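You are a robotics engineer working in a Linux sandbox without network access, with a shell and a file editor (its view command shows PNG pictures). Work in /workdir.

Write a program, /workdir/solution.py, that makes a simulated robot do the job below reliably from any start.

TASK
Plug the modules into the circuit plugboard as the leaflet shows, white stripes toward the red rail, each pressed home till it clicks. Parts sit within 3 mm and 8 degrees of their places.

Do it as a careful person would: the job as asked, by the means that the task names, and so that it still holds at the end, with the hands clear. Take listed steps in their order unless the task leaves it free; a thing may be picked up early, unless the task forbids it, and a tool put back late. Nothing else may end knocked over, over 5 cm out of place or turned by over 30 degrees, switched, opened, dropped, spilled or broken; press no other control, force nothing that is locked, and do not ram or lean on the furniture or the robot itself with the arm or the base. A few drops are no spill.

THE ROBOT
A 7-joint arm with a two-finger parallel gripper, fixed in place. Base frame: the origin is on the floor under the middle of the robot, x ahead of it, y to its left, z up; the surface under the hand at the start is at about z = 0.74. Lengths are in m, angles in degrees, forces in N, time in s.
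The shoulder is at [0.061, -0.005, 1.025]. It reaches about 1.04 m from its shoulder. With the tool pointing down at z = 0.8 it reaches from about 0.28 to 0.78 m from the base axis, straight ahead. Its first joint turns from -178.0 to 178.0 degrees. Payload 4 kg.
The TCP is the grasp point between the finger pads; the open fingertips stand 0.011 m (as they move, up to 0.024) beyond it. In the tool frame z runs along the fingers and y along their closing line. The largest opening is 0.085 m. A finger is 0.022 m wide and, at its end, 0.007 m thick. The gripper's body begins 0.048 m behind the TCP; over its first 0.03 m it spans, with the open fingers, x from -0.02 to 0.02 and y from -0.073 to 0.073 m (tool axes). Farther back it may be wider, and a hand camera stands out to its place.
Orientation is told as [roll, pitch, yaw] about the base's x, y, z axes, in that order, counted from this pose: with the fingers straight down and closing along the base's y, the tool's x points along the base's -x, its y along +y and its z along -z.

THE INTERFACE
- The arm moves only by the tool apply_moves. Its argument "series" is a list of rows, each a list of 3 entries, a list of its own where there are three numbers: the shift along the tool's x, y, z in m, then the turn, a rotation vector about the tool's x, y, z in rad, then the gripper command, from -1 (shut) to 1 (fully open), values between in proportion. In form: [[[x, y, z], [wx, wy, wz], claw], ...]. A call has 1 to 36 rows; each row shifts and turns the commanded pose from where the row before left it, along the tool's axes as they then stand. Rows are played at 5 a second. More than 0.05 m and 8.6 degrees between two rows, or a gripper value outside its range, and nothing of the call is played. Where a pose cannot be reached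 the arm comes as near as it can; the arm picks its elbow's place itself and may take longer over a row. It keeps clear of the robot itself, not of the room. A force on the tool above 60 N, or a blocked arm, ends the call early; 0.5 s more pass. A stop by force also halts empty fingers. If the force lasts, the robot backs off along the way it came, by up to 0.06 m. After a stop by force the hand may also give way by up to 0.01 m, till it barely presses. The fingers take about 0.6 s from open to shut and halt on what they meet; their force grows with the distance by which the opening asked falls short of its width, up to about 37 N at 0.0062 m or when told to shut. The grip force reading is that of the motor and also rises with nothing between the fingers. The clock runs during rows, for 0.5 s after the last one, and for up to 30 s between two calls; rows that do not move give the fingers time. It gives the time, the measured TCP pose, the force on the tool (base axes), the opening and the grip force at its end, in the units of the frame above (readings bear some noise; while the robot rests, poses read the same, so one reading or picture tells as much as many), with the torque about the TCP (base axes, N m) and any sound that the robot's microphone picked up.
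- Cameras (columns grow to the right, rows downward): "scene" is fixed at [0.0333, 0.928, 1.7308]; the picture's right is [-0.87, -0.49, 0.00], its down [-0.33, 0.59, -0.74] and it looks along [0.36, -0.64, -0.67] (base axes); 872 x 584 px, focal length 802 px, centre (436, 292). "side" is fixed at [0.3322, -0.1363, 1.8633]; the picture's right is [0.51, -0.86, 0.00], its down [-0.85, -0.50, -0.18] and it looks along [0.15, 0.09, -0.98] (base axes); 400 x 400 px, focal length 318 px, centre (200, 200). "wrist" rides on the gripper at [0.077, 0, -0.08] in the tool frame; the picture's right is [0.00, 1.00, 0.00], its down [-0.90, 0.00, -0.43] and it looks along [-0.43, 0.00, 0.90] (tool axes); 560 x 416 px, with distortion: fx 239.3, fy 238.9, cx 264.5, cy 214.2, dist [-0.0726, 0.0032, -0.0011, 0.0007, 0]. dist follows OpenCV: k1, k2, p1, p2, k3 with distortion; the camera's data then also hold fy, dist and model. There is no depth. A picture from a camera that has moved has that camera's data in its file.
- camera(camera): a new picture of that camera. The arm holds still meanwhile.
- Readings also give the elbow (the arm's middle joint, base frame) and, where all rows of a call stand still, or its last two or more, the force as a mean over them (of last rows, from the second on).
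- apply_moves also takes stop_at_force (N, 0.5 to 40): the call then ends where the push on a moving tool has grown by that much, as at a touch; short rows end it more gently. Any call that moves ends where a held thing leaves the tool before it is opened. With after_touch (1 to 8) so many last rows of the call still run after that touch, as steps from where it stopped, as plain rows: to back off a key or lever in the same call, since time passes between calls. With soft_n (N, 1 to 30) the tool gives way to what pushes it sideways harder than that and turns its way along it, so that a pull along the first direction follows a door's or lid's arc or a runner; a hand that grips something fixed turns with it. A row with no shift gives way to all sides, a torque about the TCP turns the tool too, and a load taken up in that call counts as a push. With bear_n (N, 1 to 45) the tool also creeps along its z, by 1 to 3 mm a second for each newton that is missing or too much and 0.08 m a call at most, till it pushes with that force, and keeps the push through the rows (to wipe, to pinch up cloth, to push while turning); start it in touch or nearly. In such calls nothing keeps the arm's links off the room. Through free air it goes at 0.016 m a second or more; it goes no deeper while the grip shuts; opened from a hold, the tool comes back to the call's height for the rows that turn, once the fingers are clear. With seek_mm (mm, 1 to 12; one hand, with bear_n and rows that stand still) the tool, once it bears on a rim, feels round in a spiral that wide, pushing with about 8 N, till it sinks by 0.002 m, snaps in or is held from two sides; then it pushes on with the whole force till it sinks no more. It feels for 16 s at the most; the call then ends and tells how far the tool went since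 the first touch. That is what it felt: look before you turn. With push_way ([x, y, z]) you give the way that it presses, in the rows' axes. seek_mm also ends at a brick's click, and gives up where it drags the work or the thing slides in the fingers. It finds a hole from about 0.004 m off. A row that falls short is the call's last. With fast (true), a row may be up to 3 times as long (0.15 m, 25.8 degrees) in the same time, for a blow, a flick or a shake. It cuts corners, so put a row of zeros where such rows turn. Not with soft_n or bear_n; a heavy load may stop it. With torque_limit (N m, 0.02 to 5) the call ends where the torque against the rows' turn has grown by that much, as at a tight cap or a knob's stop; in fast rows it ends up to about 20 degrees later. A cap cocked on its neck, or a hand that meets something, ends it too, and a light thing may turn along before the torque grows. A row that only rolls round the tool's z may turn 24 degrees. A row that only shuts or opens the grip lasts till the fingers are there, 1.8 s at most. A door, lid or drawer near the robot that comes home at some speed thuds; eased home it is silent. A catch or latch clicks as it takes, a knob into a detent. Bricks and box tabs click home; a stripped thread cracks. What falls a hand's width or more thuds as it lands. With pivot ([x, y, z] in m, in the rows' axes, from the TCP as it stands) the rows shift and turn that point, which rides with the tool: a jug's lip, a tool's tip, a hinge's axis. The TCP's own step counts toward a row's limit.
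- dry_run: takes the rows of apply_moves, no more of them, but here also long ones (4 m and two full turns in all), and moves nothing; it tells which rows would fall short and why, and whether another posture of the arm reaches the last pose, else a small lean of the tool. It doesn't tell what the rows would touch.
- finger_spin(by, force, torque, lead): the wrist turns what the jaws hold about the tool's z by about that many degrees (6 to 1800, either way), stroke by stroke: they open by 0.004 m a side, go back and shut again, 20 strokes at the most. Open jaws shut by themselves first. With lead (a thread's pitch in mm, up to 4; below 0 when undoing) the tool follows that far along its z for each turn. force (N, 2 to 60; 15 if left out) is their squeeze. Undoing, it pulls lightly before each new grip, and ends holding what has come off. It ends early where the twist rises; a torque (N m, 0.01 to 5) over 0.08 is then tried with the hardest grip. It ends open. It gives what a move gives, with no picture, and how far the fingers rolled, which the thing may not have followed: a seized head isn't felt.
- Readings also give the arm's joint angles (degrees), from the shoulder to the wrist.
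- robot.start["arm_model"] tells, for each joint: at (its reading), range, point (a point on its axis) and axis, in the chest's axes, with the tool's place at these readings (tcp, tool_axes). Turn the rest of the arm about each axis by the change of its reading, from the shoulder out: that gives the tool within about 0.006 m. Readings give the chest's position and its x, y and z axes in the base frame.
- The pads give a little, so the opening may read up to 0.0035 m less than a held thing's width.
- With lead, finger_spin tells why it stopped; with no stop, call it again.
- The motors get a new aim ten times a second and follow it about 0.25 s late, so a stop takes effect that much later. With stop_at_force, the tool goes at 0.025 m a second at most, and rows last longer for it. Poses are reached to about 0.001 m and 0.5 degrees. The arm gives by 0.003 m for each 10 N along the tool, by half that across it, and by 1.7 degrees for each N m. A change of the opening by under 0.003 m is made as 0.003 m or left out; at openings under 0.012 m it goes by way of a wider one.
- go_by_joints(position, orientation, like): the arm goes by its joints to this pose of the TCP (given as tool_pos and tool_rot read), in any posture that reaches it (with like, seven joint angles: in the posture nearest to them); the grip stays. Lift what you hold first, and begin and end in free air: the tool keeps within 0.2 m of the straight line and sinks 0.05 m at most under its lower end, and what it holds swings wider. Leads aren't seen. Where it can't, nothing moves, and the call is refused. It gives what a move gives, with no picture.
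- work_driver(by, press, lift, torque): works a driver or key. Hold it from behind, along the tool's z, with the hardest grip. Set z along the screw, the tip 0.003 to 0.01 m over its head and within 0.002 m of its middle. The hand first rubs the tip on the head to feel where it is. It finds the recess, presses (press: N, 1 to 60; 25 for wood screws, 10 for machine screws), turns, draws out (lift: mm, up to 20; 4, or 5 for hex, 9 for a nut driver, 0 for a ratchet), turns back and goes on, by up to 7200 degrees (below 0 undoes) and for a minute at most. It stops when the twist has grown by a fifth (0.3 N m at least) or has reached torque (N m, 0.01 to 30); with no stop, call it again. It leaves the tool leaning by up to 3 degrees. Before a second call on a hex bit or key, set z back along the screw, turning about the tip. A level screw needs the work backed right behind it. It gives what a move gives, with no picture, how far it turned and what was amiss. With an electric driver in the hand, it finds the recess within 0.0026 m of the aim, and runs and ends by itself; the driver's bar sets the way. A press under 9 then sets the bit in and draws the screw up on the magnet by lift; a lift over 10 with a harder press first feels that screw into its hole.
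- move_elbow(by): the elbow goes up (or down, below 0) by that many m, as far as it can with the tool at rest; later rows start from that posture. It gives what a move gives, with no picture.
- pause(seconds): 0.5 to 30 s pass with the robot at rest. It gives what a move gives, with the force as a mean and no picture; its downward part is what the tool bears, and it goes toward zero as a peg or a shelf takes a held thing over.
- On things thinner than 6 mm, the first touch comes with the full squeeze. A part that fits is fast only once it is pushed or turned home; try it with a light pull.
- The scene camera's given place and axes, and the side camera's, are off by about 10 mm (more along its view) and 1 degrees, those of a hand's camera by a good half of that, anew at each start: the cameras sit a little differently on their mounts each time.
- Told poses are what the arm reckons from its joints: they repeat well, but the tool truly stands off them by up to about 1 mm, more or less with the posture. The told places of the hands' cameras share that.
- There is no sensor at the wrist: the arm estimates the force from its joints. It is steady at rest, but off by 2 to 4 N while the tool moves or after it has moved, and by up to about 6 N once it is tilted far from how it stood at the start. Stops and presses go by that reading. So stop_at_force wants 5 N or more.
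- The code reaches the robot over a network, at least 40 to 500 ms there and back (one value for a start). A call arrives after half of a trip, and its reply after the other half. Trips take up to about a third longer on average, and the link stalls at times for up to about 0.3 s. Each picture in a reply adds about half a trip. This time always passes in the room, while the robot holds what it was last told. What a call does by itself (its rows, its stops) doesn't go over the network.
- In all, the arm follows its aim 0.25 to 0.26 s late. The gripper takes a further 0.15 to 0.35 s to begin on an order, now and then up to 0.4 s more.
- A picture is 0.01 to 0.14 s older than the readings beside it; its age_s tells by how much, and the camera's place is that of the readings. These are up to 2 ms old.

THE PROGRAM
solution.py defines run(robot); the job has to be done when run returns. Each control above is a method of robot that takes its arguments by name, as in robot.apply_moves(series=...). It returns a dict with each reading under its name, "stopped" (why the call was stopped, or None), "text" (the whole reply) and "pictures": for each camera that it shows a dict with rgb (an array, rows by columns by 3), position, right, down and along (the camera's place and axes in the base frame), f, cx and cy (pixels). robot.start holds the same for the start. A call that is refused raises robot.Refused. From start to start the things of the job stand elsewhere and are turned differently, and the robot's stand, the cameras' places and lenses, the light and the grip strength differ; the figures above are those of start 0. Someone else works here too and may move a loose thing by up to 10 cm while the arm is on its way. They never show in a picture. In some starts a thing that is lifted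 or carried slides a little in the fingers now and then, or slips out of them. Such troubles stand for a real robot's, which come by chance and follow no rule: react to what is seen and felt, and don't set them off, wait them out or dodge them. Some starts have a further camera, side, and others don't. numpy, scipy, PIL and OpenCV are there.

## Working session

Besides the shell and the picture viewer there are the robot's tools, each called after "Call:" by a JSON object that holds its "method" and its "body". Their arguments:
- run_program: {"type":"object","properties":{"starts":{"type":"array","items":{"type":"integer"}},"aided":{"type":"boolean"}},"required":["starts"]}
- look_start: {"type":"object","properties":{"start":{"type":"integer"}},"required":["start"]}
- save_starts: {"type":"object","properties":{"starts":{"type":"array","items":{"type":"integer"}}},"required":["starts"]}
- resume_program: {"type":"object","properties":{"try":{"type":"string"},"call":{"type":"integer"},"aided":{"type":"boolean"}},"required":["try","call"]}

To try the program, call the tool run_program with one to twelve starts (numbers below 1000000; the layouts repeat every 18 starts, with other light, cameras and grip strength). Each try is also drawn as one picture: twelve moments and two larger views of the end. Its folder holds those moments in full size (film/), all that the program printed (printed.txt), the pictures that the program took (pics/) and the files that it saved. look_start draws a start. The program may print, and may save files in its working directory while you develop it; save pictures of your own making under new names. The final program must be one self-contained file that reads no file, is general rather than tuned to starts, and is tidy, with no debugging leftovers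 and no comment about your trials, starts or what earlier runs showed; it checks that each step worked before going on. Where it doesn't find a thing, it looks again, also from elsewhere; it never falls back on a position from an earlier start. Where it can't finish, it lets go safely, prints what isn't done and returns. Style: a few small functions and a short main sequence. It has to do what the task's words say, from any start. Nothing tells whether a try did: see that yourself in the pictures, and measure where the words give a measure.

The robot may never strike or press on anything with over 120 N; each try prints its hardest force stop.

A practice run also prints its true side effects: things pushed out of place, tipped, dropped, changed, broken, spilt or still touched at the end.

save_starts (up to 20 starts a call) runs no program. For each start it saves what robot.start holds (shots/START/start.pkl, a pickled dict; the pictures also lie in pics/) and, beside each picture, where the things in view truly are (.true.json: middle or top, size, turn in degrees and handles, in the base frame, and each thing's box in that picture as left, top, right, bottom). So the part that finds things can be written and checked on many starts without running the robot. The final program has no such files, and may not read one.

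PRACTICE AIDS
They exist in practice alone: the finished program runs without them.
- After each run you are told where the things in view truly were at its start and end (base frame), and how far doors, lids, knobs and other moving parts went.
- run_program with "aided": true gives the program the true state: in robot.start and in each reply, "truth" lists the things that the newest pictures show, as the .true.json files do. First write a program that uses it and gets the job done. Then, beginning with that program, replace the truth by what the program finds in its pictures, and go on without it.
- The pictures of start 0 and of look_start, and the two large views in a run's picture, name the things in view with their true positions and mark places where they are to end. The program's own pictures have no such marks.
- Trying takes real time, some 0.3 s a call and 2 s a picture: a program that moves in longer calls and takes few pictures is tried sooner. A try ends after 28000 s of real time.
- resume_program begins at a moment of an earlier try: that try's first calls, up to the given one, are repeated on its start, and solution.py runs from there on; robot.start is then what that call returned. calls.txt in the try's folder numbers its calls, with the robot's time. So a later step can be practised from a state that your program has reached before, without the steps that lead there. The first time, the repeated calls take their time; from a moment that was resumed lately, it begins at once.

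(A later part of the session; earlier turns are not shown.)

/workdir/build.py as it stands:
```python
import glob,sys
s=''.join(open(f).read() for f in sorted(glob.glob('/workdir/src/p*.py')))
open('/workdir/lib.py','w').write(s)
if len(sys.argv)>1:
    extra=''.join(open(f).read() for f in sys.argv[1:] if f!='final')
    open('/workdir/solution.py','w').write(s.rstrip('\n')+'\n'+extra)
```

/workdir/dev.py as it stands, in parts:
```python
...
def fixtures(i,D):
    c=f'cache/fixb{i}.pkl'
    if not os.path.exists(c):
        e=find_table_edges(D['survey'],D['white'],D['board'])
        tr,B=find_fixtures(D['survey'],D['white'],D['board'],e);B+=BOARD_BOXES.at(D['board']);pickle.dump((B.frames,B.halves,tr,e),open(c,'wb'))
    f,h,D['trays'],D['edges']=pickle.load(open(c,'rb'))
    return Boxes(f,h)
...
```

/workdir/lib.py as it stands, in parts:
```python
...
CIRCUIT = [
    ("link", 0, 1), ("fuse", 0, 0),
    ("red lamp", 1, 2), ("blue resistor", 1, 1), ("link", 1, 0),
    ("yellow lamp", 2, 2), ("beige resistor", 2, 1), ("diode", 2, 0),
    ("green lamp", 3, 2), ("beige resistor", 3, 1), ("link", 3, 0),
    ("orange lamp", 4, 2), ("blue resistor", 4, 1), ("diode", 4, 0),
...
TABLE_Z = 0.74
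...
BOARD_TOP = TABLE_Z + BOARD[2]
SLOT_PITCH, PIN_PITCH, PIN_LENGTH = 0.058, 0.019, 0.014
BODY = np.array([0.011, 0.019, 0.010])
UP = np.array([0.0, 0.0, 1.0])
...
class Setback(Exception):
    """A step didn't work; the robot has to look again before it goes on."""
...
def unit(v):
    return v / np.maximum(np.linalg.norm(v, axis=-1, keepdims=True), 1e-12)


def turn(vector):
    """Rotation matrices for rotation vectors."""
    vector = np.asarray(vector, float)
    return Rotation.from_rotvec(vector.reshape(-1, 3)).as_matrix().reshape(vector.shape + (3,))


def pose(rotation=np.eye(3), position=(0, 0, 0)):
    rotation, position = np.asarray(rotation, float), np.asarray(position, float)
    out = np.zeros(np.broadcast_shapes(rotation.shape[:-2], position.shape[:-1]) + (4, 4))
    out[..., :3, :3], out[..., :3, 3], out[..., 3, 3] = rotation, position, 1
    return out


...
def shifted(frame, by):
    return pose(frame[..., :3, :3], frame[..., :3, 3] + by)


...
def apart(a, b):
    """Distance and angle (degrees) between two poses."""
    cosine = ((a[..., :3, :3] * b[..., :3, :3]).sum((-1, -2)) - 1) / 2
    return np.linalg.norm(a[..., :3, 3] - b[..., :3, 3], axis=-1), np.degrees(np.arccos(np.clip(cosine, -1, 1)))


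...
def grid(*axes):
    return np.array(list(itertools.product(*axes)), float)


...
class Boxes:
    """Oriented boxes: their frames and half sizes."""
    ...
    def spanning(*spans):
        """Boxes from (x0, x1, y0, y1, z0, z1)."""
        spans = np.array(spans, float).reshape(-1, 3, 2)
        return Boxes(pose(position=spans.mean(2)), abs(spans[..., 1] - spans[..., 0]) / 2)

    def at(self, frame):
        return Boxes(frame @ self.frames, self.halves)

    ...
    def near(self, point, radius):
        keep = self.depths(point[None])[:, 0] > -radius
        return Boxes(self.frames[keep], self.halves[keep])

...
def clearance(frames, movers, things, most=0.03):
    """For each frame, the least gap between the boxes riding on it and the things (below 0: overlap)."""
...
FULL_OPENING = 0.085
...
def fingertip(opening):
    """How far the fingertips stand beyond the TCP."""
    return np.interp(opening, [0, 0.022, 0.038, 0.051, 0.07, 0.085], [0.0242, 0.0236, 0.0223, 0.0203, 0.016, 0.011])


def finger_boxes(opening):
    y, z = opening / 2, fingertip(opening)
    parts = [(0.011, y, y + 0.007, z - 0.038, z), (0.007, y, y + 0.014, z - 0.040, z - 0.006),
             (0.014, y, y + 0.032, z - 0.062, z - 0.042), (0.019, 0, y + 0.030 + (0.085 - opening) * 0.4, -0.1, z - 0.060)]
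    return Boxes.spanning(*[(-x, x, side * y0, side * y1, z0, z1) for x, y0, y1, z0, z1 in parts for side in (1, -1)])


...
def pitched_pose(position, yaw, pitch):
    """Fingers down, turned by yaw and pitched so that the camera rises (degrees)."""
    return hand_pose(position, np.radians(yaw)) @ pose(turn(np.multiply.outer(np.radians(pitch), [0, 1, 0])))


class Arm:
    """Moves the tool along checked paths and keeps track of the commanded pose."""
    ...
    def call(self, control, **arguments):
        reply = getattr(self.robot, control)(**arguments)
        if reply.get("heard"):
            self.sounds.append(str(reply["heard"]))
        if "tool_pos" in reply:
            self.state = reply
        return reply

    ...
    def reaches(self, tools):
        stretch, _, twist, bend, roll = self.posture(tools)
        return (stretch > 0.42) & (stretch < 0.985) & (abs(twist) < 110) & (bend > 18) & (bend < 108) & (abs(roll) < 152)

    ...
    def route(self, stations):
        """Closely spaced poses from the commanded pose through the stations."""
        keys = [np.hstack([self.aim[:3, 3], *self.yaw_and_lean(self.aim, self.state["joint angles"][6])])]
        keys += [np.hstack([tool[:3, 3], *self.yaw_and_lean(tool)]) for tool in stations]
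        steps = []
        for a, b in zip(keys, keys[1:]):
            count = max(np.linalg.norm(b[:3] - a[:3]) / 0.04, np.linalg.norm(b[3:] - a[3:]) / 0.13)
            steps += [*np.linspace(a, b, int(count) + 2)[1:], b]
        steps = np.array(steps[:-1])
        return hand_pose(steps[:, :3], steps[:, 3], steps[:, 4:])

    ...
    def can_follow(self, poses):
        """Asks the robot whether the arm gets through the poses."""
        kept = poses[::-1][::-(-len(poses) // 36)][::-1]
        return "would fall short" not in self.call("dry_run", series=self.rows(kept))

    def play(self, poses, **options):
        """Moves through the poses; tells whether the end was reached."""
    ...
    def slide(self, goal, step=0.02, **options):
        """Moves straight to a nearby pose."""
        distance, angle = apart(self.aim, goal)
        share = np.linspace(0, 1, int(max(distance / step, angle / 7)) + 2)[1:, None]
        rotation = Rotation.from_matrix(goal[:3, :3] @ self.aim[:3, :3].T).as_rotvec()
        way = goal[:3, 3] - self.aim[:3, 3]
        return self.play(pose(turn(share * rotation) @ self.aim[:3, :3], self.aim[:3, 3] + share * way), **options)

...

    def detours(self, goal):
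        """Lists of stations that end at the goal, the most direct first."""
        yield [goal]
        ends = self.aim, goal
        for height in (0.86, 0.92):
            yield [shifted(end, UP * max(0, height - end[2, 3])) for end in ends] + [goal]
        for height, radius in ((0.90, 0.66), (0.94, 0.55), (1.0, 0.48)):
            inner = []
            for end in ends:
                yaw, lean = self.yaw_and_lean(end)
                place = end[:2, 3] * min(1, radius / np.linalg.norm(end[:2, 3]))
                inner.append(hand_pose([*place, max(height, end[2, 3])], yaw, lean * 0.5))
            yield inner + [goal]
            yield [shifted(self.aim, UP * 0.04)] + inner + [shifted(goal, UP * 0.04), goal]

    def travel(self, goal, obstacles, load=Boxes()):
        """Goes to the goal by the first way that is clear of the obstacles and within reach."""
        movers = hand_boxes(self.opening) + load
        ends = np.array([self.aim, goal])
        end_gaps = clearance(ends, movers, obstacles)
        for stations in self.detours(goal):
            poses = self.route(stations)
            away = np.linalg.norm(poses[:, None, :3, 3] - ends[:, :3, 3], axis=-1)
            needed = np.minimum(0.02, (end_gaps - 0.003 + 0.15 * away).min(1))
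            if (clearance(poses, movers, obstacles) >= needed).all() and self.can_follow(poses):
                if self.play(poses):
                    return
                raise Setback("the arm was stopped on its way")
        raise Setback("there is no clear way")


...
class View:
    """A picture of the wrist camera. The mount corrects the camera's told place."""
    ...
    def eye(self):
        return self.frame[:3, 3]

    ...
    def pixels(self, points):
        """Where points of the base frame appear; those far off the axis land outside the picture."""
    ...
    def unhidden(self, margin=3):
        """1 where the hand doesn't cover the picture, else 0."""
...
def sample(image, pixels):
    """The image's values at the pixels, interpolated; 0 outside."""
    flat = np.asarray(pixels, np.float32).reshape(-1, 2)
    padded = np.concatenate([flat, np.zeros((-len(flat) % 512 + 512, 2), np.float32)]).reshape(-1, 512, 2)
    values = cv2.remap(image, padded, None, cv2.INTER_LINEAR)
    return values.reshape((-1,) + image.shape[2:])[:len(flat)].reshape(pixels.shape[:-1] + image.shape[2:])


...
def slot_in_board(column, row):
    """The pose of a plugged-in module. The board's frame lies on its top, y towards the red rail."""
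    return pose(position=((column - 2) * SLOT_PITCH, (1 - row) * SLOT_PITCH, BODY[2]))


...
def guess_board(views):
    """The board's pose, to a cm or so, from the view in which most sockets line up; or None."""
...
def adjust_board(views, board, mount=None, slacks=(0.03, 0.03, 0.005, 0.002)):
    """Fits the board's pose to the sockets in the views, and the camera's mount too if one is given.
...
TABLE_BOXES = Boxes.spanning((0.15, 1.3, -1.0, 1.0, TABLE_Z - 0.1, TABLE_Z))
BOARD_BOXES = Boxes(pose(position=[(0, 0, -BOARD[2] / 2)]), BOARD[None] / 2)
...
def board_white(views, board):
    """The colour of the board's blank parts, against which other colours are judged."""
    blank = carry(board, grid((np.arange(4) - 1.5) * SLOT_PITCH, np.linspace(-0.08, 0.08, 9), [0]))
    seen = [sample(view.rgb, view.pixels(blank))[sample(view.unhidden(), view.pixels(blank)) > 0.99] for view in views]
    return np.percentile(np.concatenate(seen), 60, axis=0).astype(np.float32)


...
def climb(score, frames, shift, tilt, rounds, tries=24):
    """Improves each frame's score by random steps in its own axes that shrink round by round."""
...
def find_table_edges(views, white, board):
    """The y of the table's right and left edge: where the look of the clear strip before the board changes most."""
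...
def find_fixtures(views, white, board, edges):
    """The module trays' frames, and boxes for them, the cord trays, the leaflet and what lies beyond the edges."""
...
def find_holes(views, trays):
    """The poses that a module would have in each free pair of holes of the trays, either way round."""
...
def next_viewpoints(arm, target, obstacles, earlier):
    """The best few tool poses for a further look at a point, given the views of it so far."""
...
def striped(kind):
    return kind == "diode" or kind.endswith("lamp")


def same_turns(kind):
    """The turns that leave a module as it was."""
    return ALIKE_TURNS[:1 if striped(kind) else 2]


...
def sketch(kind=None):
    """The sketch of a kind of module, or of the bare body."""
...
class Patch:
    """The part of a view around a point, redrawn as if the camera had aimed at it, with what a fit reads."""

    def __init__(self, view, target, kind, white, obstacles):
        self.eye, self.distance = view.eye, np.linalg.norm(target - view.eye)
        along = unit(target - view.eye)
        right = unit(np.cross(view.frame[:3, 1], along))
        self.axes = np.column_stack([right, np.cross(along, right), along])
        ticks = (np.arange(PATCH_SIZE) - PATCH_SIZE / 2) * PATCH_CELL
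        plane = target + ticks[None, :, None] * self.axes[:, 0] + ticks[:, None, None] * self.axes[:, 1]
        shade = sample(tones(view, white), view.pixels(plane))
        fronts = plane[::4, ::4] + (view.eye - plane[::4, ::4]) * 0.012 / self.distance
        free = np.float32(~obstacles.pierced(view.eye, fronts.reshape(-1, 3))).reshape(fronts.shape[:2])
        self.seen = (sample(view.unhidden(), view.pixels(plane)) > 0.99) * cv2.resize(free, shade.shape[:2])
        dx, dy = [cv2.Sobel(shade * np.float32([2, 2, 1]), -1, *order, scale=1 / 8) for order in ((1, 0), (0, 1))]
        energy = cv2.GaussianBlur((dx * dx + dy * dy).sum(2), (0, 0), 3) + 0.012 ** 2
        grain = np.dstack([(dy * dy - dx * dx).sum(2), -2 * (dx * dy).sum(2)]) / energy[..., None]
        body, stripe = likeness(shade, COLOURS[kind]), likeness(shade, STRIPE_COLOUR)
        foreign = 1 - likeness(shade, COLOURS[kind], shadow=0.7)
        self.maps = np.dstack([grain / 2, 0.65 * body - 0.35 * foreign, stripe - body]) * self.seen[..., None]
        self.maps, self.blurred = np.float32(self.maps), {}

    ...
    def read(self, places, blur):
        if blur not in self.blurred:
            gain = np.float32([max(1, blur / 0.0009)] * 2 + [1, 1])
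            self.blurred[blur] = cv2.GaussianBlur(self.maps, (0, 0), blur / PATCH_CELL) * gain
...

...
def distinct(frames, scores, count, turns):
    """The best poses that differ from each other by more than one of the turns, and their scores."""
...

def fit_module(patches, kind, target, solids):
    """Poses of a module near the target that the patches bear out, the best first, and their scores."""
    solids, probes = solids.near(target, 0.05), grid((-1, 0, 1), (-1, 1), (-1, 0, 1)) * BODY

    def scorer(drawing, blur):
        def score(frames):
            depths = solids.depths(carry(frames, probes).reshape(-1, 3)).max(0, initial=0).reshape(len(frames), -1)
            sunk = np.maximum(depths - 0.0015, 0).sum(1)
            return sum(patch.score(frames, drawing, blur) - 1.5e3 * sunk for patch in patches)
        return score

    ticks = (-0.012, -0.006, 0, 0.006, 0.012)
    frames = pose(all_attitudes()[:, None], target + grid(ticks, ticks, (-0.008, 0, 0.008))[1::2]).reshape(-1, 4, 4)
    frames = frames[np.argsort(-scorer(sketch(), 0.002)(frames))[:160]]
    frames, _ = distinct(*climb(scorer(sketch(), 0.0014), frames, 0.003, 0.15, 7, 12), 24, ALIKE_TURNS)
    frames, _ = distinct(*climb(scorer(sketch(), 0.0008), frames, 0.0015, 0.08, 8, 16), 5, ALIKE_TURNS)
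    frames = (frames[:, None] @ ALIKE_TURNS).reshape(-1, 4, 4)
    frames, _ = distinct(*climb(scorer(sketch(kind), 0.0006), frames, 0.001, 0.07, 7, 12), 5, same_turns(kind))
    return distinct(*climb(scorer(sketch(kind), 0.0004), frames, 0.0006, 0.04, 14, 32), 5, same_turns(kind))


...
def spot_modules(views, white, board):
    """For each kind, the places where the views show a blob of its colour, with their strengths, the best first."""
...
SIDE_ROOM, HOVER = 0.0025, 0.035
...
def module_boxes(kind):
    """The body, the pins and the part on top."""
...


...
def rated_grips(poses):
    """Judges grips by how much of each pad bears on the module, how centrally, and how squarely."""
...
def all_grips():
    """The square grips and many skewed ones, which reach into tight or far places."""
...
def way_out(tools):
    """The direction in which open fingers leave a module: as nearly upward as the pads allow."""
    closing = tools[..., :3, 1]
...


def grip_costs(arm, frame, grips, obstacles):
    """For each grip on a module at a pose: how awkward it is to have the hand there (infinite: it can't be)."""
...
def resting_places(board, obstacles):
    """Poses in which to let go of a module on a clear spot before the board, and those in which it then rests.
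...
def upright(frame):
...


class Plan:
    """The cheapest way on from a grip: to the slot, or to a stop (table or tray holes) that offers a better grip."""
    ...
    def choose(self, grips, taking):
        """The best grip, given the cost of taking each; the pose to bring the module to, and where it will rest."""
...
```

```bash
cd /workdir && wc runs/006_start0/printed.txt runs/005_start0/printed.txt; head -c 5000 runs/006_start0/printed.txt; cat mv2.py | head -80
```

```text
   66   969  4834 runs/006_start0/printed.txt
   74  2376 11666 runs/005_start0/printed.txt
  140  3345 16500 total
== fuse [0.002, 0] 180 0 0
 err [-0.8 -0.3 -0.7] 0.14 z 0.7883  F [1.6, -0.5, 1.3] gap 0.0409 0.0 t 10.7 {}
close err [-0.5 -0.3 -0.4] 0.14 z 0.7886  F [1.6, -0.9, 0.6] gap 0.022 36.3 t 12.7 {}
 err [-0.1 -0.  -0.9] 0.17 z 0.8141  F [2.5, -1.6, 0.4] gap 0.022 36.9 t 17.1 {}
    [(array([ 2.3,  0.1, 22. ]), -88.0, 0)]
touch err [0.1 0.2 9.4] 0.11 z 0.8114 stopped in row 4: the force on the tool  F [0.4, 0.4, 3.4] gap 0.022 36.6 t 18.5 {}
    [(array([ 2.3,  0.1, 19. ]), -88.0, 0)]
seek err [ -2.4  -0.1 -14.2] 0.71 z 0.7972 stopped in row 3: it sank and bears agai F [-2.2, -0.2, 4.2] gap 0.022 37.2 t 26.0 {'the tool went since the first touch': [-0.0025, -0.0001, -0.0144], 'heard': 'snap'}
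    [(array([0.3, 0.1, 5. ]), -88.0, 0)]
 err [ 0.  -0.1  0.1] 0.71 z 0.7973  F [0.8, 0.7, 1.0] gap 0.0395 0.0 t 28.3 {}
    [(array([0.3, 0.1, 5. ]), -88.0, 0)]
== yellow [0, 0.002] 90 35 0
 err [-0.4 -0.7 -3.1] 0.89 z 0.7859  F [1.2, -3.3, 1.8] gap 0.0496 0.1 t 35.2 {}
close err [-0.3 -0.7 -2.9] 0.89 z 0.7861  F [1.2, -3.4, 1.9] gap 0.038 37.0 t 37.4 {}
 err [ 0.4  0.4 -1.7] 0.52 z 0.8133  F [1.2, -2.0, 0.0] gap 0.038 37.0 t 43.3 {}
    [(array([ 0.5,  2.6, 26. ]), -88.0, 0)]
touch err [0.1 0.6 7.4] 0.52 z 0.8094 stopped in row 5: the force on the tool  F [1.7, -2.5, 2.5] gap 0.038 37.0 t 45.0 {}
    [(array([ 0.5,  3.6, 22. ]), -88.0, 0)]
seek err [ -0.8  -2.9 -14.3] 1.13 z 0.7951 stopped in row 3: it sank and bears agai F [1.3, -1.1, 2.4] gap 0.038 36.5 t 51.3 {'the tool went since the first touch': [-0.0014, -0.003, -0.0142]}
    [(array([-0.5, -0.4,  8. ]), -88.0, 1)]
 err [ 0.   0.  -0.1] 1.24 z 0.795  F [1.3, -1.3, 0.8] gap 0.0496 0.1 t 53.1 {}
    [(array([-0.5, -0.4,  8. ]), -88.0, 0)]
== diode [0, -0.0015] 90 -35 0
 err [-0.2 -0.4 -4.3] 0.92 z 0.7847  F [1.5, -0.6, 5.4] gap 0.05 0.8 t 61.0 {}
close err [-0.7 -1.1 -3. ] 0.85 z 0.786  F [0.1, -2.4, 7.0] gap 0.038 36.9 t 63.5 {}
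 err [1.4 0.9 0.7] 1.08 z 0.8157  F [1.0, -0.2, 1.4] gap 0.038 36.6 t 69.3 {}
    [(array([ 1.7,  0. , 25. ]), -88.0, 0)]
touch err [1.2 0.9 6.7] 1.11 z 0.8087 stopped in row 7: the force on the tool  F [1.8, -0.1, 2.4] gap 0.038 36.8 t 71.4 {}
    [(array([ 0.7,  0. , 18. ]), -88.0, 0)]
seek err [ -1.   -1.8 -13.7] 1.1 z 0.795 stopped in row 3: it sank and bears agai F [0.0, 0.5, 5.4] gap 0.038 37.1 t 75.1 {'the tool went since the first touch': [-0.0002, -0.0011, -0.0113], 'heard': 'snap'}
    [(array([ 0.7, -1. ,  5. ]), -88.0, 2)]
 err [0. 0. 0.] 1.0 z 0.795  F [2.9, 0.9, 2.5] gap 0.05 0.0 t 77.3 {}
    [(array([0.7, 0. , 5. ]), -88.0, 1)]
== link [0.0, 0] 90 -40 0
 err [24.1 90.9 -3.8] 0.57 z 0.7841  F [-0.2, 3.0, 6.4] gap 0.05 0.7 t 84.6 {}
close err [22.7 89.2 -1.4] 0.68 z 0.7865  F [0.7, 0.8, 10.4] gap 0.0 26.3 t 87.3 {}
 err [-2.5 -0.6 -4.5] 0.63 z 0.8094  F [1.0, 2.1, 2.3] gap 0.0 29.2 t 92.4 {}
    []
touch err [-1.3 -0.7 -3.9] 0.67 z 0.797  F [0.3, -0.6, 1.3] gap 0.0 28.7 t 94.5 {}
    []
seek err [-1.4 -3.5 -5.5] 0.46 z 0.7954  F [2.0, 4.8, 9.1] gap 0.0 28.5 t 111.8 {'the tool went since the first touch': [-0.0004, -0.0026, 0.0]}
    []
 err [ 0.2 -0.4  0.2] 0.39 z 0.7956  F [1.5, 2.8, -0.6] gap 0.05 0.1 t 114.3 {}
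    []
== blue [0.0, 0] 180 0 4
 err [-0.9 -2.7 -0.8] 0.71 z 0.7882  F [1.3, 1.1, 2.3] gap 0.0401 0.1 t 121.2 {}
close err [-0.5 -2.6 -0.2] 0.52 z 0.7888  F [1.4, 0.9, 1.7] gap 0.022 36.7 t 123.1 {}
 err [-1.3 -3.1 -2.9] 0.83 z 0.8121  F [1.3, -1.3, -0.5] gap 0.022 36.9 t 129.6 {}
    [(array([-0.9, -3.3, 20. ]), -84.0, 0)]
touch err [-1.3 -3.   9.5] 0.92 z 0.8115 stopped in row 4: the force on the tool  F [0.7, -1.0, 1.4] gap 0.022 36.9 t 131.1 {}
    [(array([ 0.1, -3.3, 19. ]), -84.0, 0)]
seek err [ 0.4  0.7 -0.4] 0.99 z 0.8111  F [0.6, 0.2, 8.6] gap 0.022 37.1 t 148.3 {'the tool went since the first touch': [0.0006, 0.0007, 0.0]}
    [(array([ 0.1, -2.3, 19. ]), -85.0, 0)]
 err [-0.3  0.1  0.1] 0.97 z 0.8112  F [0.0, -1.5, 1.1] gap 0.0401 0.1 t 150.6 {}
    [(array([ 0.1, 24.7, 11. ]), 25.0, 90)]
== diode [0.0, 0.001] 180 0 0
 err [-0.2 -2.5 -2.4] 0.54 z 0.7866  F [1.1, 0.2, 0.6] gap 0.0395 0.0 t 156.8 {}
close err [-0.2 -2.5 -2.1] 0.54 z 0.7869  F [1.4, 0.0, 1.5] gap 0.022 36.6 t 158.8 {}
 err [-2.1 -0.6 -6.3] 0.75 z 0.8087  F [1.2, 1.4, -1.0] gap 0.022 36.9 t 164.2 {}
    [(array([-0.8, -0. , 18. ]), -88.0, 0)]
touch err [-1.4 -0.8  4.6] 0.74 z 0.8066 stopped in row 5: the force on the tool  F [-0.4, 0.8, 2.9] gap 0.022 37.1 t 165.8 {}
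    [(array([-0.8, -0. , 16. ]), -88.0, 0)]
seek err [  0.9  -0.2 -11.9] 0.6 z 0.7947 stopped in row 3: it sank and bears agai F [0.8, 0.1, 3.6] gap 0.022 36.8 t 170.3 {'the tool went since the first touch': [0.0005, -0.0002, -0.011], 'heard': 'snap'}
    [(array([ 0.2, -0. ,  5. ]), -88.0, 0)]
 err [ 0.1  0.1 -1. ] 0.6 z 0.7937  F [1.6, -0.6, 2.9] gap 0.0395 0.0 t 172.6 {}
    [(array([ 0.2, -0. ,  5. ]), -88.0, 0)]
import numpy as np
from scipy.spatial.transform import Rotation as Rot
DOWN=np.diag([-1.,1,-1])
np.set_printoptions(suppress=True,precision=4)
def pose_of(r):
    T=np.eye(4);T[:3,:3]=Rot.from_euler('xyz',r['tool_rot'],degrees=True).as_matrix()@DOWN;T[:3,3]=r['tool_pos'];return T
def mk(p,yaw=0,tilt=0,roll=0):
    T=np.eye(4);T[:3,:3]=Rot.from_euler('z',yaw,degrees=True).as_matrix()@DOWN@Rot.from_euler('yx',[tilt,roll],degrees=True).as_matrix();T[:3,3]=p;return T
def rows(A,B,g,step=0.04,turn=8):
    w=Rot.from_matrix(A[:3,:3].T@B[:3,:3]).as_rotvec();d=B[:3,3]-A[:3,3]
    n=int(max(1,np.ceil(np.linalg.norm(d)/step),np.ceil(np.degrees(np.linalg.norm(w))/turn)))
    out=[]
    for k in range(n):
        R=A[:3,:3]@Rot.from_rotvec(w*k/n).as_matrix()
        out.append([(R.T@d/n).tolist(),(w/n).tolist(),g])
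    return out
KNOWN={'stopped','text','time_s','tool_pos','tool_rot','ft_force','ft_torque','finger_gap','grip_force','joint angles','elbow',"joints allow a turn about the tool's z of",'chest position','chest axes','pictures','truth'}
class Arm:
    def __init__(s,robot): s.robot=robot;s.r=robot.start;s.g=1.0;s.cmd=pose_of(s.r)
    def T(s): return pose_of(s.r)
    def go(s,B,g=None,step=0.04,turn=8,still=0,tag='',**kw):
        if g is not None: s.g=g
        rs=rows(s.cmd,B,s.g,step,turn)+[[[0,0,0],[0,0,0],s.g]]*still
        for i in range(0,len(rs),36): s.r=s.robot.apply_moves(series=rs[i:i+36],**kw)
        T=s.T();s.cmd=B.copy()
        if s.r['stopped'] or 'bear_n' in kw: s.cmd[:3,3]=T[:3,3]
        print(tag,'err',np.round((T[:3,3]-B[:3,3])*1e3,1),np.round(np.degrees(Rot.from_matrix(T[:3,:3].T@B[:3,:3]).magnitude()),2),'z',T[2,3],(s.r['stopped'] or '')[:40],'F',s.r['ft_force'],'gap',s.r['finger_gap'],s.r['grip_force'],'t',s.r['time_s'],{k:v for k,v in s.r.items() if k not in KNOWN and k!='mean force' and not k.startswith('stopped in')})
        return s.r
    def pic(s,c='wrist'): return s.robot.camera(camera=c)
def G(w): return w/0.085*2-1
```

```bash
cd /workdir && python3 - <<'E'
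f='src/p2_arm.py'
s=open(f).read()
s=s.replace("        steps = np.array(steps[:-1])\n","        steps = np.array(steps)\n")
s=s.replace('''    def detours(self, goal):''','''    def grip(self):
        """Shuts the fingers and returns the gap that is left."""
        self.shut = True
        self.rest(2)
        return self.state["finger_gap"]

    def open(self, opening):
        self.opening, self.shut = opening, False
        self.rest(2)

    def detours(self, goal):''')
open(f,'w').write(s)

f='src/p5_fit.py'
s=open(f).read()
s=s.replace('''            return sum(patch.score(frames, drawing, blur) - 1.5e3 * sunk for patch in patches)
''','''            level = np.exp((abs(frames[:, 2, :3]).max(1) - 1) / 0.0004)
            return sum(patch.score(frames, drawing, blur) - 1.5e3 * sunk + 6 * level for patch in patches)
''')
s=s.replace('''    return distinct(*climb(scorer(sketch(kind), 0.0004), frames, 0.0006''','''    frames = np.concatenate([frames, levelled(frames[:2])])
    return distinct(*climb(scorer(sketch(kind), 0.0004), frames, 0.0006''')
s=s.replace('''def fit_module(''','''def levelled(frames):
    """The frames, each tilted so that its steepest axis stands upright."""
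    axes = frames[np.arange(len(frames)), :3, abs(frames[:, 2, :3]).argmax(1)]
    return pose(turn(np.cross(axes * np.sign(axes[:, 2:]), UP)) @ frames[:, :3, :3], frames[:, :3, 3])


def fit_module(''')
s=s.replace('''    def __init__(self, view, target, kind, white, obstacles):
''','''    def __init__(self, view, target, kind, white, obstacles, in_hand=False):
''')
s=s.replace('''        self.seen = (sample(view.unhidden(), view.pixels(plane)) > 0.99) * cv2.resize(free, shade.shape[:2])
''','''        unhidden = np.ones(view.rgb.shape[:2], np.float32) if in_hand else view.unhidden()
        self.seen = (sample(unhidden, view.pixels(plane)) > 0.99) * cv2.resize(free, shade.shape[:2])
''')
open(f,'w').write(s)
E
cat > src/p7_look.py <<'E'


# ---------------------------------------------------------------- what the robot knows of the table

PRESENT = 36
UNSEEN_BOXES = TABLE_BOXES + Boxes.spanning((0.15, 1.3, -1, 1, TABLE_Z, 0.82), (0.8, 1.3, -1, 1, TABLE_Z, 1.02))


@dataclass(eq=False)
class Module:
    kind: str
    frame: np.ndarray
    hold: Grips = None
    clicked: bool = False

    @property
    def place(self):
        return self.frame[:3, 3]

    def load(self):
        """Its boxes in the frame of the tool that holds it."""
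        return module_boxes(self.kind).at(np.linalg.inv(self.hold.poses))


class Bench:
    """The arm, the camera's mount, and where the board, the fixtures and the modules are believed to be."""

    def __init__(self, robot):
        self.arm, self.mount, self.surveys = Arm(robot), np.eye(4), 0
        self.board = self.white = None
        self.fixtures, self.holes, self.loose, self.plugged = UNSEEN_BOXES, np.zeros((0, 4, 4)), [], 0

    def slot(self, step):
        return self.board @ slot_in_board(*CIRCUIT[step][1:])

    def solids(self):
        return self.fixtures if self.board is None else self.fixtures + BOARD_BOXES.at(self.board)

    def obstacles(self, besides=None):
        boxes = [module_boxes(CIRCUIT[step][0]).at(self.slot(step)) for step in range(self.plugged)]
        boxes += [module_boxes(module.kind).at(module.frame) for module in self.loose if module is not besides]
        return sum(boxes, self.solids())

    def look(self):
        picture = self.arm.call("camera", camera="wrist")["pictures"]["wrist"]
        return View(picture, self.arm.tool, self.arm.state["finger_gap"], self.mount)

    def look_from(self, tools):
        """A list with the view from the first of the tool poses that can be reached; empty if none can."""
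        for tool in tools:
            if self.arm.travel(tool, self.obstacles()):
                return [self.look()]
        return []

    def patches(self, views, kind, place, besides=None):
        obstacles = self.obstacles(besides).near(place, 0.15)
        return [Patch(view, place, kind, self.white, obstacles) for view in views]

    def plan(self, module):
        """The ways to bring a module to the next slot."""
        obstacles = self.obstacles(module)
        free = [hole for hole in self.holes if clearance(shifted(hole, UP * 0.004)[None], Boxes(pose()[None], BODY[None]), obstacles) > 0.002]
        stops, rests = [np.array([*frames, *free]) for frames in resting_places(self.board, obstacles)]
        return Plan(self.arm, self.slot(self.plugged) @ same_turns(module.kind), stops, rests, obstacles)


def overlook(bench, x, y, pitch):
    """A view from high above the table, from as near to x, y as the arm can go."""
    tools = [pitched_pose((x - back, y, 0.96 - 0.0012 * pitch), 180, pitch) for back in np.arange(0, 0.25, 0.04)]
    return bench.look_from([tool for tool in tools if bench.arm.reaches(tool)])


def find_board(bench):
    """Finds the empty board by its sockets and calibrates the camera on them."""
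    views = []
    for y, (x, pitch) in itertools.product((0.06, -0.1, 0.22), ((0.66, 25), (0.52, 0))):
        views += overlook(bench, x, y, pitch)
        board = guess_board(views)
        if board is not None and len(views) > 1:
            break
    else:
        raise Setback("the board isn't found")
    x, y = min(board[0, 3], 0.62), board[1, 3]
    for place, yaw, pitch in (((x, y - 0.06, 0.91), 90, 30), ((x - 0.05, y + 0.08, 0.92), 100, -12), ((x, y + 0.06, 0.91), 270, 30)):
        views += bench.look_from([pitched_pose(place, yaw, pitch)])
    board, mount, matches = adjust_board(views, board, np.eye(4))
    if matches < 50:
        raise Setback("the camera isn't calibrated")
    bench.board, bench.mount, bench.white = board, mount, board_white(views, board)


def best_views(views, place):
    """The three views that show a place most steeply, closely and wholly."""
    around = place + grid((-0.015, 0.015), (-0.015, 0.015), [0])
    merits = [unit(view.eye - place)[2] ** 2 / np.linalg.norm(view.eye - place)
              * sample(view.unhidden(), view.pixels(around)).mean() ** 2 for view in views]
    return [views[k] for k in np.argsort(merits)[::-1][:3] if merits[k] > 0]


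def find_modules(bench, views):
    """The modules that aren't plugged in yet, as far as the views show them."""
    bench.loose, wanted, found = [], [kind for kind, _, _ in CIRCUIT[bench.plugged:]], []
    taken = [bench.slot(step)[:3, 3] for step in range(bench.plugged)]
    for kind, spots in spot_modules(views, bench.white, bench.board).items():
        places = [place for _, place in spots if all(np.linalg.norm(place - other) > 0.022 for other in taken)]
        for place in places[:wanted.count(kind) + 3 if kind in wanted else 0]:
            patches = bench.patches(best_views(views, place), kind, place)
            if patches:
                frame = fit_module(patches, kind, place, bench.solids())[0][0]
                found.append((evidence(patches, kind, frame), Module(kind, frame)))
    for sureness, module in sorted(found, key=lambda pair: -pair[0]):
        if sureness > PRESENT and module.kind in wanted and all(np.linalg.norm(module.place - other) > 0.016 for other in taken):
            wanted.remove(module.kind)
            taken.append(module.place)
            bench.loose.append(module)


def survey(bench):
    """Looks over the whole table, each time from slightly other places, and takes stock."""
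    bench.arm.opening = FULL_OPENING
    if bench.board is None:
        find_board(bench)
    dx, dy = [(0, 0), (0.04, 0.05), (-0.04, -0.03)][bench.surveys % 3]
    bench.surveys += 1
    lanes = bench.board[1, 3] + np.clip(np.linspace(-0.38, 0.38, 5) + dy, -0.41, 0.41)
    views = [view for x, pitch, ys in ((0.52, 0, lanes), (0.66, 25, lanes[::-1])) for y in ys
             for view in overlook(bench, x + dx, y, pitch)]
    if bench.surveys == 1:
        bench.board, bench.mount, _ = adjust_board(views + bench.calibration, bench.board, bench.mount, (0.005, 0.002))
    else:
        bench.board = adjust_board(views, bench.board)[0]
    trays, bench.fixtures = find_fixtures(views, bench.white, bench.board, find_table_edges(views, bench.white, bench.board))
    bench.holes = find_holes(views, trays)
    find_modules(bench, views)


def measure(bench, module):
    """Looks at a module from close by till its pose is beyond doubt; forgets it if it isn't there."""
    views, sure = [], False
    for _ in range(4):
        views += bench.look_from(next_viewpoints(bench.arm, module.place, bench.obstacles(module), views))
        if len(views) < 2:
            continue
        patches = bench.patches(views, module.kind, module.place, module)
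        frames, scores = fit_module(patches, module.kind, module.place, bench.solids())
        sure = min(evidence(patches, module.kind, frames[0]), 2 * evidence(patches[-1:], module.kind, frames[0])) > PRESENT
        if not sure and len(views) > 2:
            break
        if sure:
            module.frame = frames[0]
            rivals = apart(frames[:, None], frames[0] @ same_turns(module.kind))[1].min(1) > 25
            if scores[0] - scores[rivals].max(initial=0) > 30:
                break
    if not sure:
        bench.loose.remove(module)
        raise Setback(f"the {module.kind} isn't where it was")
    bench.board = adjust_board(views, bench.board, slacks=(0.005, 0.002))[0]


def measure_in_hand(bench, module):
    """Corrects the hold on a module by a picture: it can have slid along the pads and turned between them."""
    view = bench.look()
    expected = view.tool @ np.linalg.inv(module.hold.poses)
    hand = finger_boxes(module.hold.widths + 0.001).at(view.tool)
    patch = Patch(view, expected[:3, 3], module.kind, bench.white, hand, in_hand=True)
    closing = abs(module.hold.poses[:3, 1]).round()

    def scorer(blur):
        def score(frames):
            distance, angle = apart(frames, expected)
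            return patch.score(frames, sketch(module.kind), blur) - 6 * np.log1p((distance / 0.002) ** 2 + (angle / 5) ** 2)
        return score

    frames = np.repeat(expected[None], 6, 0)
    frames, _ = climb(scorer(0.001), frames, 0.005 * (1 - closing), 0.2 * closing, 8)
    frames, scores = climb(scorer(0.0005), np.concatenate([expected[None], frames]), 0.0012 * (1 - closing), 0.05 * closing, 10)
    module.frame = frames[scores.argmax()]
    module.hold = rated_grips((np.linalg.inv(module.frame) @ view.tool)[None])[0]
    bench.board = adjust_board([view], bench.board, slacks=(0.005, 0.002))[0]
E
cat > src/p8_act.py <<'E'


# ---------------------------------------------------------------- handling a module

def roomiest_opening(tool, width, obstacles):
    """The opening that shares the room best between the module and what stands beside it."""
    rooms = np.array([SIDE_ROOM, 0.004, 0.0055, 0.007])
    gaps = np.array([clearance(tool[None], finger_boxes(width + 2 * room), obstacles)[0] for room in rooms])
    fits = gaps >= np.minimum(rooms - 0.001, gaps[0] - 0.0002)
    return width + 2 * rooms[fits].max()


def go(bench, goal, obstacles, load=Boxes()):
    if not bench.arm.travel(goal, obstacles, load):
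        raise Setback("there is no clear way")


def take(bench, module, grip):
    """Grips a module, if a last look shows it still in its place, and lifts it."""
    arm, tool = bench.arm, module.frame @ grip.poses
    arm.opening = roomiest_opening(tool, grip.widths, bench.obstacles(module))
    go(bench, shifted(tool, HOVER * way_out(tool)), bench.obstacles())
    patches = bench.patches([bench.look()], module.kind, module.place, module)
    if patches[0].seen[76:116, 76:116].mean() > 0.7 and evidence(patches, module.kind, module.frame) < PRESENT / 2:
        raise Setback(f"the {module.kind} has moved")
    arm.slide(tool, step=0.005, stop_at_force=8)
    if apart(arm.tool, tool)[0] > 0.0035:
        raise Setback("the fingers met something")
    module.hold, module.clicked = grip, False
    if not -0.008 < arm.grip() - grip.widths < 0.003:
        let_go(bench, module)
        raise Setback(f"the fingers missed the {module.kind}")
    if not arm.slide(shifted(arm.aim, UP * HOVER), step=0.008):
        raise Setback(f"the {module.kind} didn't come up")


def let_go(bench, module):
    """Opens the fingers and draws them off the module."""
    arm = bench.arm
    module.frame = arm.tool @ np.linalg.inv(module.hold.poses)
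    arm.open(roomiest_opening(arm.tool, module.hold.widths, bench.obstacles(module)))
    module.hold = None
    arm.slide(shifted(arm.aim, HOVER * way_out(arm.aim)), step=0.01)


def lower(arm, tool, quick, beyond):
    """Goes down towards a tool pose, by feel from a height over it on; returns how far above it the tool ends."""
    arm.slide(shifted(tool, UP * quick), step=0.005, stop_at_force=12)
    arm.slide(shifted(tool, -UP * beyond), step=0.002, stop_at_force=6)
    return arm.tool[2, 3] - tool[2, 3]


def push(arm, **options):
    """Presses straight down with the tool at rest; tells whether something clicked."""
    arm.sounds.clear()
    arm.rest(3, push_way=(arm.aim[:3, :3].T @ -UP).tolist(), **options)
    arm.aim[:3, 3] = arm.tool[:3, 3]
    return any("snap" in sound or "click" in sound for sound in arm.sounds)


def insert(bench, module, goal, force):
    """Feels the pins of the held module into a pair of holes and pushes; tells whether they went in."""
    arm = bench.arm
    height = lower(arm, goal @ module.hold.poses, PIN_LENGTH + 0.005, 0)
    if force > 20 or height > 0.003:
        module.clicked = push(arm, bear_n=force, seek_mm=4)
    if module.clicked:
        return True
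    measure_in_hand(bench, module)
    return module.frame[2, 3] - goal[2, 3] < PIN_LENGTH / 2


def put(bench, module, plan, goal):
    """Brings the held module to its goal, or to another one if it has slid too far for that, and lets go."""
    arm = bench.arm
    for _ in range(4):
        go(bench, shifted(goal @ module.hold.poses, UP * HOVER), bench.obstacles(module), module.load())
        if not upright(goal):
            lower(arm, goal @ module.hold.poses, 0.008, 0.002)
            return let_go(bench, module)
        measure_in_hand(bench, module)
        if grip_costs(arm, shifted(goal, UP * 0.004), module.hold[None], plan.obstacles)[0] > 12:
            goal = plan.choose(module.hold[None], np.zeros(1))[1]
            continue
        in_board = goal[2, 3] > BOARD_TOP + BODY[2] / 2
        if in_board:
            goal = min(bench.slot(bench.plugged) @ same_turns(module.kind), key=lambda slot: apart(slot, goal)[1])
        if insert(bench, module, goal, 35 if in_board else 10):
            return let_go(bench, module)
        arm.slide(shifted(arm.aim, UP * 0.02))
    raise Setback(f"the {module.kind} doesn't find its holes")


def press_home(bench, module):
    """Presses on a module's top with the fingertips, either side of the part there."""
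    arm, slot = bench.arm, bench.slot(bench.plugged)
    arm.opening = 0.013
    tips = module.place + UP * (BODY[2] + fingertip(arm.opening))
    yaw = np.degrees(np.arctan2(slot[1, 0], slot[0, 0]))
    tools = [pitched_pose(tips, yaw + side, pitch) for pitch in (0, 10, -10, 20, -20) for side in (90, -90)]
    tools = [shifted(tool, (tool[:3, 2] + UP) * -fingertip(arm.opening)) for tool in tools]
    if not any(arm.travel(shifted(tool, UP * 0.02), bench.obstacles()) for tool in tools if arm.reaches(tool)):
        raise Setback("there is no way to press")
    arm.slide(shifted(arm.aim, -UP * 0.024), step=0.004, stop_at_force=6)
    module.clicked = push(arm, bear_n=45)
    arm.slide(shifted(arm.aim, UP * HOVER))


def put_away(bench, module):
    """Frees the hand after a setback: lays down what it still holds, and lifts the fingers clear."""
    arm = bench.arm
    if module is not None and module.hold is not None:
        if arm.state["finger_gap"] > 0.012:
            arm.slide(shifted(arm.aim, UP * 0.02))
            obstacles = bench.obstacles(module)
            stops = resting_places(bench.board, obstacles)[0]
            costs = [grip_costs(arm, stop, module.hold[None], obstacles)[0] for stop in stops]
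            for stop in stops[np.argsort(costs)[:6]]:
                if arm.travel(shifted(stop @ module.hold.poses, UP * HOVER), obstacles, module.load()):
                    break
            arm.slide(shifted(arm.aim, UP * (TABLE_Z - arm.aim[2, 3])), step=0.005, stop_at_force=6)
        let_go(bench, module)
    else:
        arm.slide(shifted(arm.aim, 0.02 * way_out(arm.aim)))


# ---------------------------------------------------------------- the job

def plug_in(bench, module):
    """Works a module into the next slot, in as many grips as it takes, and checks that it is home."""
    presses = 0
    for _ in range(9):
        measure(bench, module)
        slots = bench.slot(bench.plugged) @ same_turns(module.kind)
        offset = module.place - slots[0, :3, 3]
        if np.linalg.norm(offset[:2]) < 0.004 and offset[2] < PIN_LENGTH - 0.002 and apart(slots, module.frame)[1].min() < 12:
            if offset[2] < 0.002 and (module.clicked or presses):
                return
            press_home(bench, module)
            presses += 1
        else:
            plan = bench.plan(module)
            grip, goal, rest = plan.choose(all_grips(), grip_costs(bench.arm, module.frame, all_grips(), plan.obstacles))
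            take(bench, module, grip)
            put(bench, module, plan, goal)
    raise Setback(f"the {module.kind} doesn't get home")


def next_module(bench):
    """A module of the kind that the next step needs, the most upright first."""
    kind = CIRCUIT[bench.plugged][0]
    if not any(module.kind == kind for module in bench.loose):
        survey(bench)
    modules = [module for module in bench.loose if module.kind == kind]
    if not modules:
        raise Setback(f"no {kind} is to be seen")
    return max(modules, key=lambda module: module.frame[2, 2])


def run(robot):
    bench, setbacks = Bench(robot), 0
    while bench.plugged < len(CIRCUIT) and setbacks < 8:
        module = None
        try:
            module = next_module(bench)
            plug_in(bench, module)
            bench.loose.remove(module)
            bench.plugged, setbacks = bench.plugged + 1, 0
        except Setback as setback:
            print(f"Step {bench.plugged + 1}: {setback}; trying again.")
            setbacks += 1
            put_away(bench, module)
    bench.arm.opening = FULL_OPENING
    bench.arm.travel(pitched_pose((0.45, bench.arm.aim[1, 3] / 2, 1.0), 180, 0), bench.obstacles())
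    for kind, column, row in CIRCUIT[bench.plugged:]:
        print(f"Not done: the {kind} in column {column + 1}, row {row + 1}.")
E
python3 - <<'E'
f='/workdir/src/p2_arm.py'
s=open(f).read()
s=s.replace('''        """Goes to the goal by the first way that is clear of the obstacles and within reach."""''','''        """Goes to the goal by the first way that is clear and within reach; tells whether there is one."""''')
s=s.replace('''                if self.play(poses):
                    return
                raise Setback("the arm was stopped on its way")
        raise Setback("there is no clear way")''','''                if self.play(poses):
                    return True
                raise Setback("the arm was stopped on its way")
        return False''')
open(f,'w').write(s)
f='/workdir/src/p7_look.py'
s=open(f).read()
s=s.replace("    bench.board, bench.mount, bench.white = board, mount, board_white(views, board)\n","    bench.board, bench.mount, bench.white = board, mount, board_white(views, board)\n    return views\n")
s=s.replace("    if bench.board is None:\n        find_board(bench)\n","    calibration = find_board(bench) if bench.board is None else []\n")
s=s.replace("    if bench.surveys == 1:\n","    if calibration:\n").replace("views + bench.calibration","views + calibration")
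open(f,'w').write(s)
E
cat > devlog.py <<'E'


# ======== development harness
import pickle, time, traceback
np.set_printoptions(suppress=True, precision=4, linewidth=200)
_LOG = open('log.txt', 'w'); _EV = []; _S = dict(n=0, pics=0, truth=[], t=0)
def _log(*a): print(*a, file=_LOG, flush=True)
_call = Arm.call
def _logged_call(self, control, **kw):
    _S['n'] += 1
    try: r = _call(self, control, **kw)
    except Exception as e:
        _log('   !!', _S['n'], control, repr(e)[:300]); raise
    if control == 'camera':
        _S['pics'] += 1; _S['truth'] = r.get('truth', [])
        p = {k: v for k, v in r['pictures']['wrist'].items() if k != 'rgb'}
        _EV.append(('pic', _S['n'], _S['pics'], p, self.tool, self.state['finger_gap'], _S['truth']))
    elif control == 'dry_run':
        if 'would fall short' in r: _log('   ', _S['n'], 'dry', str(r['would fall short'])[:100])
    else:
        _S['t'] = r['time_s']
        o = {k: v for k, v in kw.items() if k not in ('series', 'push_way')}
        if o or r['stopped'] or r.get('heard') or self.shut or len(kw['series']) < 3:
            _log('   ', _S['n'], f"t{r['time_s']:.0f}", len(kw['series']), o, np.round(r['tool_pos'], 4), 'F', r['ft_force'], 'gap', r['finger_gap'], r['grip_force'],
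                 (r['stopped'] or '')[:110], r.get('heard') or '', r.get('the tool went since the first touch', ''))
    return r
Arm.call = _logged_call
def _vs_truth(m):
    T = [t for t in _S['truth'] if t['name'] == m.kind + ' module']
    F = m.frame; top = 0.010 if m.kind.endswith('lamp') else 0.003 if m.kind == 'link' else 0.004
    c = F[:3, 3] + F[:3, 2] * (top - 0.014) / 2; tilt = np.degrees(np.arccos(np.clip(F[2, 2], -1, 1))); yaw = np.degrees(np.arctan2(F[1, 0], F[0, 0]))
    s = f'{F[:3, 3].round(4)} yaw {yaw:.0f} tilt {tilt:.0f}'
    if T:
        t = min(T, key=lambda t: np.linalg.norm(c - t['centre'])); k = 360 if striped(m.kind) else 180
        s += f" ERR {((c - t['centre']) * 1000).round(1)} {(yaw - t['yaw'] + k / 2) % k - k / 2:.0f} {tilt - t['tilt']:.0f}"
    return s
def _wrap(name, before=None, after=None):
    f = globals()[name]
    def g(*a, **k):
        n0, p0, t0 = _S['n'], _S['pics'], time.process_time()
        pre = before(*a, **k) if before else None
        if isinstance(pre, str): _log(f'{name} call {n0}', pre)
        try: r = f(*a, **k)
        except Setback as e:
            _log(f'  SETBACK in {name}: {e}'); raise
        if after: _log(f'{name} calls {n0}-{_S["n"]} pics {p0 + 1}-{_S["pics"]} cpu {time.process_time() - t0:.1f}', after(r, pre, *a, **k))
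        return r
    globals()[name] = g
def _lean(T): return f'L{np.degrees(np.arccos(min(1, -T[2, 2]))):.0f}'
def _note(tag, b, m, *more):
    _EV.append((tag, _S['n'], _S['pics'], m.kind, m.frame.copy(), None if m.hold is None else m.hold.poses.copy(), b.board.copy(), b.mount, b.white, *more))
_ev = evidence; _EVS = []
def evidence(p, k, f):
    e = _ev(p, k, f); _EVS.append(round(float(e))); return e
def _evs():
    s = str(_EVS[-6:]); _EVS.clear(); return s
def _after_survey(r, pre, b):
    _EVS.clear(); _EV.append(('survey', _S['n'], _S['pics'], b.board, b.mount, b.white, b.fixtures.frames, b.fixtures.halves, b.holes, [(m.kind, m.frame) for m in b.loose]))
    return f'board {b.board[:3, 3]} {np.degrees(np.arctan2(b.board[1, 0], b.board[0, 0])):.1f} mount {b.mount[:3, 3]} boxes {len(b.fixtures.frames)} holes {len(b.holes) // 2} modules {len(b.loose)}/{14 - b.plugged}'
def _after_hand(r, pre, b, m):
    _note('hand', b, m, pre[0]); d = np.linalg.inv(pre[0]) @ np.eye(4); e = np.linalg.inv(m.hold.poses)
    return f'slid {((e[:3, 3] - d[:3, 3]) * 1000).round(1)} {apart(d, e)[1]:.1f} board moved {((b.board[:3, 3] - pre[1][:3, 3]) * 1000).round(1)} {_vs_truth(m)}'
_wrap('survey', None, _after_survey)
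_wrap('measure', None, lambda r, pre, b, m: (_note('measure', b, m), f'{m.kind} {_vs_truth(m)} ev {_evs()} off slot {((m.place - b.slot(b.plugged)[:3, 3]) * 1000).round(1)}')[1])
_wrap('measure_in_hand', lambda b, m: (m.hold.poses.copy(), b.board.copy()), _after_hand)
_wrap('take', lambda b, m, g: (_note('take', b, m, g.poses), f'w{g.widths:.3f} flaw {g.flaws:.1f} {_lean(m.frame @ g.poses)} at {(m.frame @ g.poses)[:3, 3]}')[1], lambda *a: 'ev ' + _evs())
_wrap('put', lambda b, m, p, g: f'goal {g[:3, 3]} tilt {np.degrees(np.arccos(min(1, g[2, 2]))):.0f} {_lean(g @ m.hold.poses)} tool {(g @ m.hold.poses)[:3, 3]} cost {p.cost:.1f}')
_wrap('plug_in', lambda b, m: f'======== step {b.plugged + 1} {m.kind} t={_S["t"]:.0f}')
_wrap('press_home', lambda b, m: 'PRESS')
_wrap('put_away', lambda b, m: 'PUT AWAY')
_run = run
def run(robot):
    try: _run(robot)
    except Exception:
        _log(traceback.format_exc()); print(traceback.format_exc()[-400:])
    _log('end', _S['n'], 'calls', _S['pics'], 'pics', _S['t'], 's, cpu', round(time.process_time()))
    pickle.dump(_EV, open('events.pkl', 'wb'))
E
python3 build.py devlog.py && python3 -m pyflakes lib.py 2>/dev/null; python3 -c "import lib"; wc lib.py
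```

```text
 1409  8711 71821 lib.py
```

Call:
{"method": "run_program", "body": {"starts": [0], "aided": true}}

```text
start 0: the program ran to its end; ended at 661 s after 465 calls; force stops 0; side effects: none; picture: runs/012_start0/film.png
truly, at the start (base frame, m): circuit plugboard middle [0.622, -0.017, 0.755], turned -88.0 degrees; fuse module middle [0.595, 0.225, 0.766], turned -90.0 degrees; link module middle [0.595, -0.35, 0.765], turned -90.0 degrees; link module middle [0.568, -0.205, 0.759], turned 172.0 degrees; blue resistor module middle [0.476, 0.393, 0.764], turned 174.0 degrees; red lamp module middle [0.778, 0.239, 0.755], turned 0.0 degrees; diode module middle [0.525, 0.355, 0.766], turned -90.0 degrees; beige resistor module middle [0.514, -0.212, 0.752], turned 85.0 degrees; yellow lamp module middle [0.525, 0.225, 0.769], turned -90.0 degrees; link module middle [0.605, -0.471, 0.756], turned -96.0 degrees; beige resistor module middle [0.668, 0.406, 0.764], turned 112.0 degrees; green lamp module middle [0.595, -0.415, 0.769], turned 90.0 degrees; diode module middle [0.525, -0.415, 0.766], turned -90.0 degrees; blue resistor module middle [0.525, -0.35, 0.766], turned -90.0 degrees; orange lamp module middle [0.631, 0.483, 0.751], turned 48.0 degrees; right module tray middle [0.615, -0.35, 0.75], turned -90.0 degrees
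truly, at the end (base frame, m): circuit plugboard middle [0.622, -0.017, 0.755], turned -88.0 degrees; fuse module middle [0.677, 0.101, 0.775], turned -88.0 degrees; link module middle [0.619, 0.099, 0.774], turned -88.0 degrees; link module middle [0.679, 0.043, 0.774], turned 92.0 degrees; blue resistor module middle [0.626, -0.133, 0.775], turned 92.0 degrees; red lamp module middle [0.563, 0.04, 0.778], turned -88.0 degrees; diode module middle [0.684, -0.131, 0.775], turned -88.0 degrees; beige resistor module middle [0.624, -0.075, 0.775], turned -88.0 degrees; yellow lamp module middle [0.564, -0.018, 0.778], turned -88.0 degrees; link module middle [0.682, -0.073, 0.774], turned -88.0 degrees; beige resistor module middle [0.622, -0.017, 0.775], turned 92.0 degrees; green lamp module middle [0.566, -0.076, 0.778], turned -88.0 degrees; diode module middle [0.68, -0.015, 0.775], turned -88.0 degrees; blue resistor module middle [0.621, 0.041, 0.775], turned -88.0 degrees; orange lamp module middle [0.568, -0.134, 0.778], turned -88.0 degrees; right module tray middle [0.615, -0.35, 0.75], turned -90.0 degrees
```

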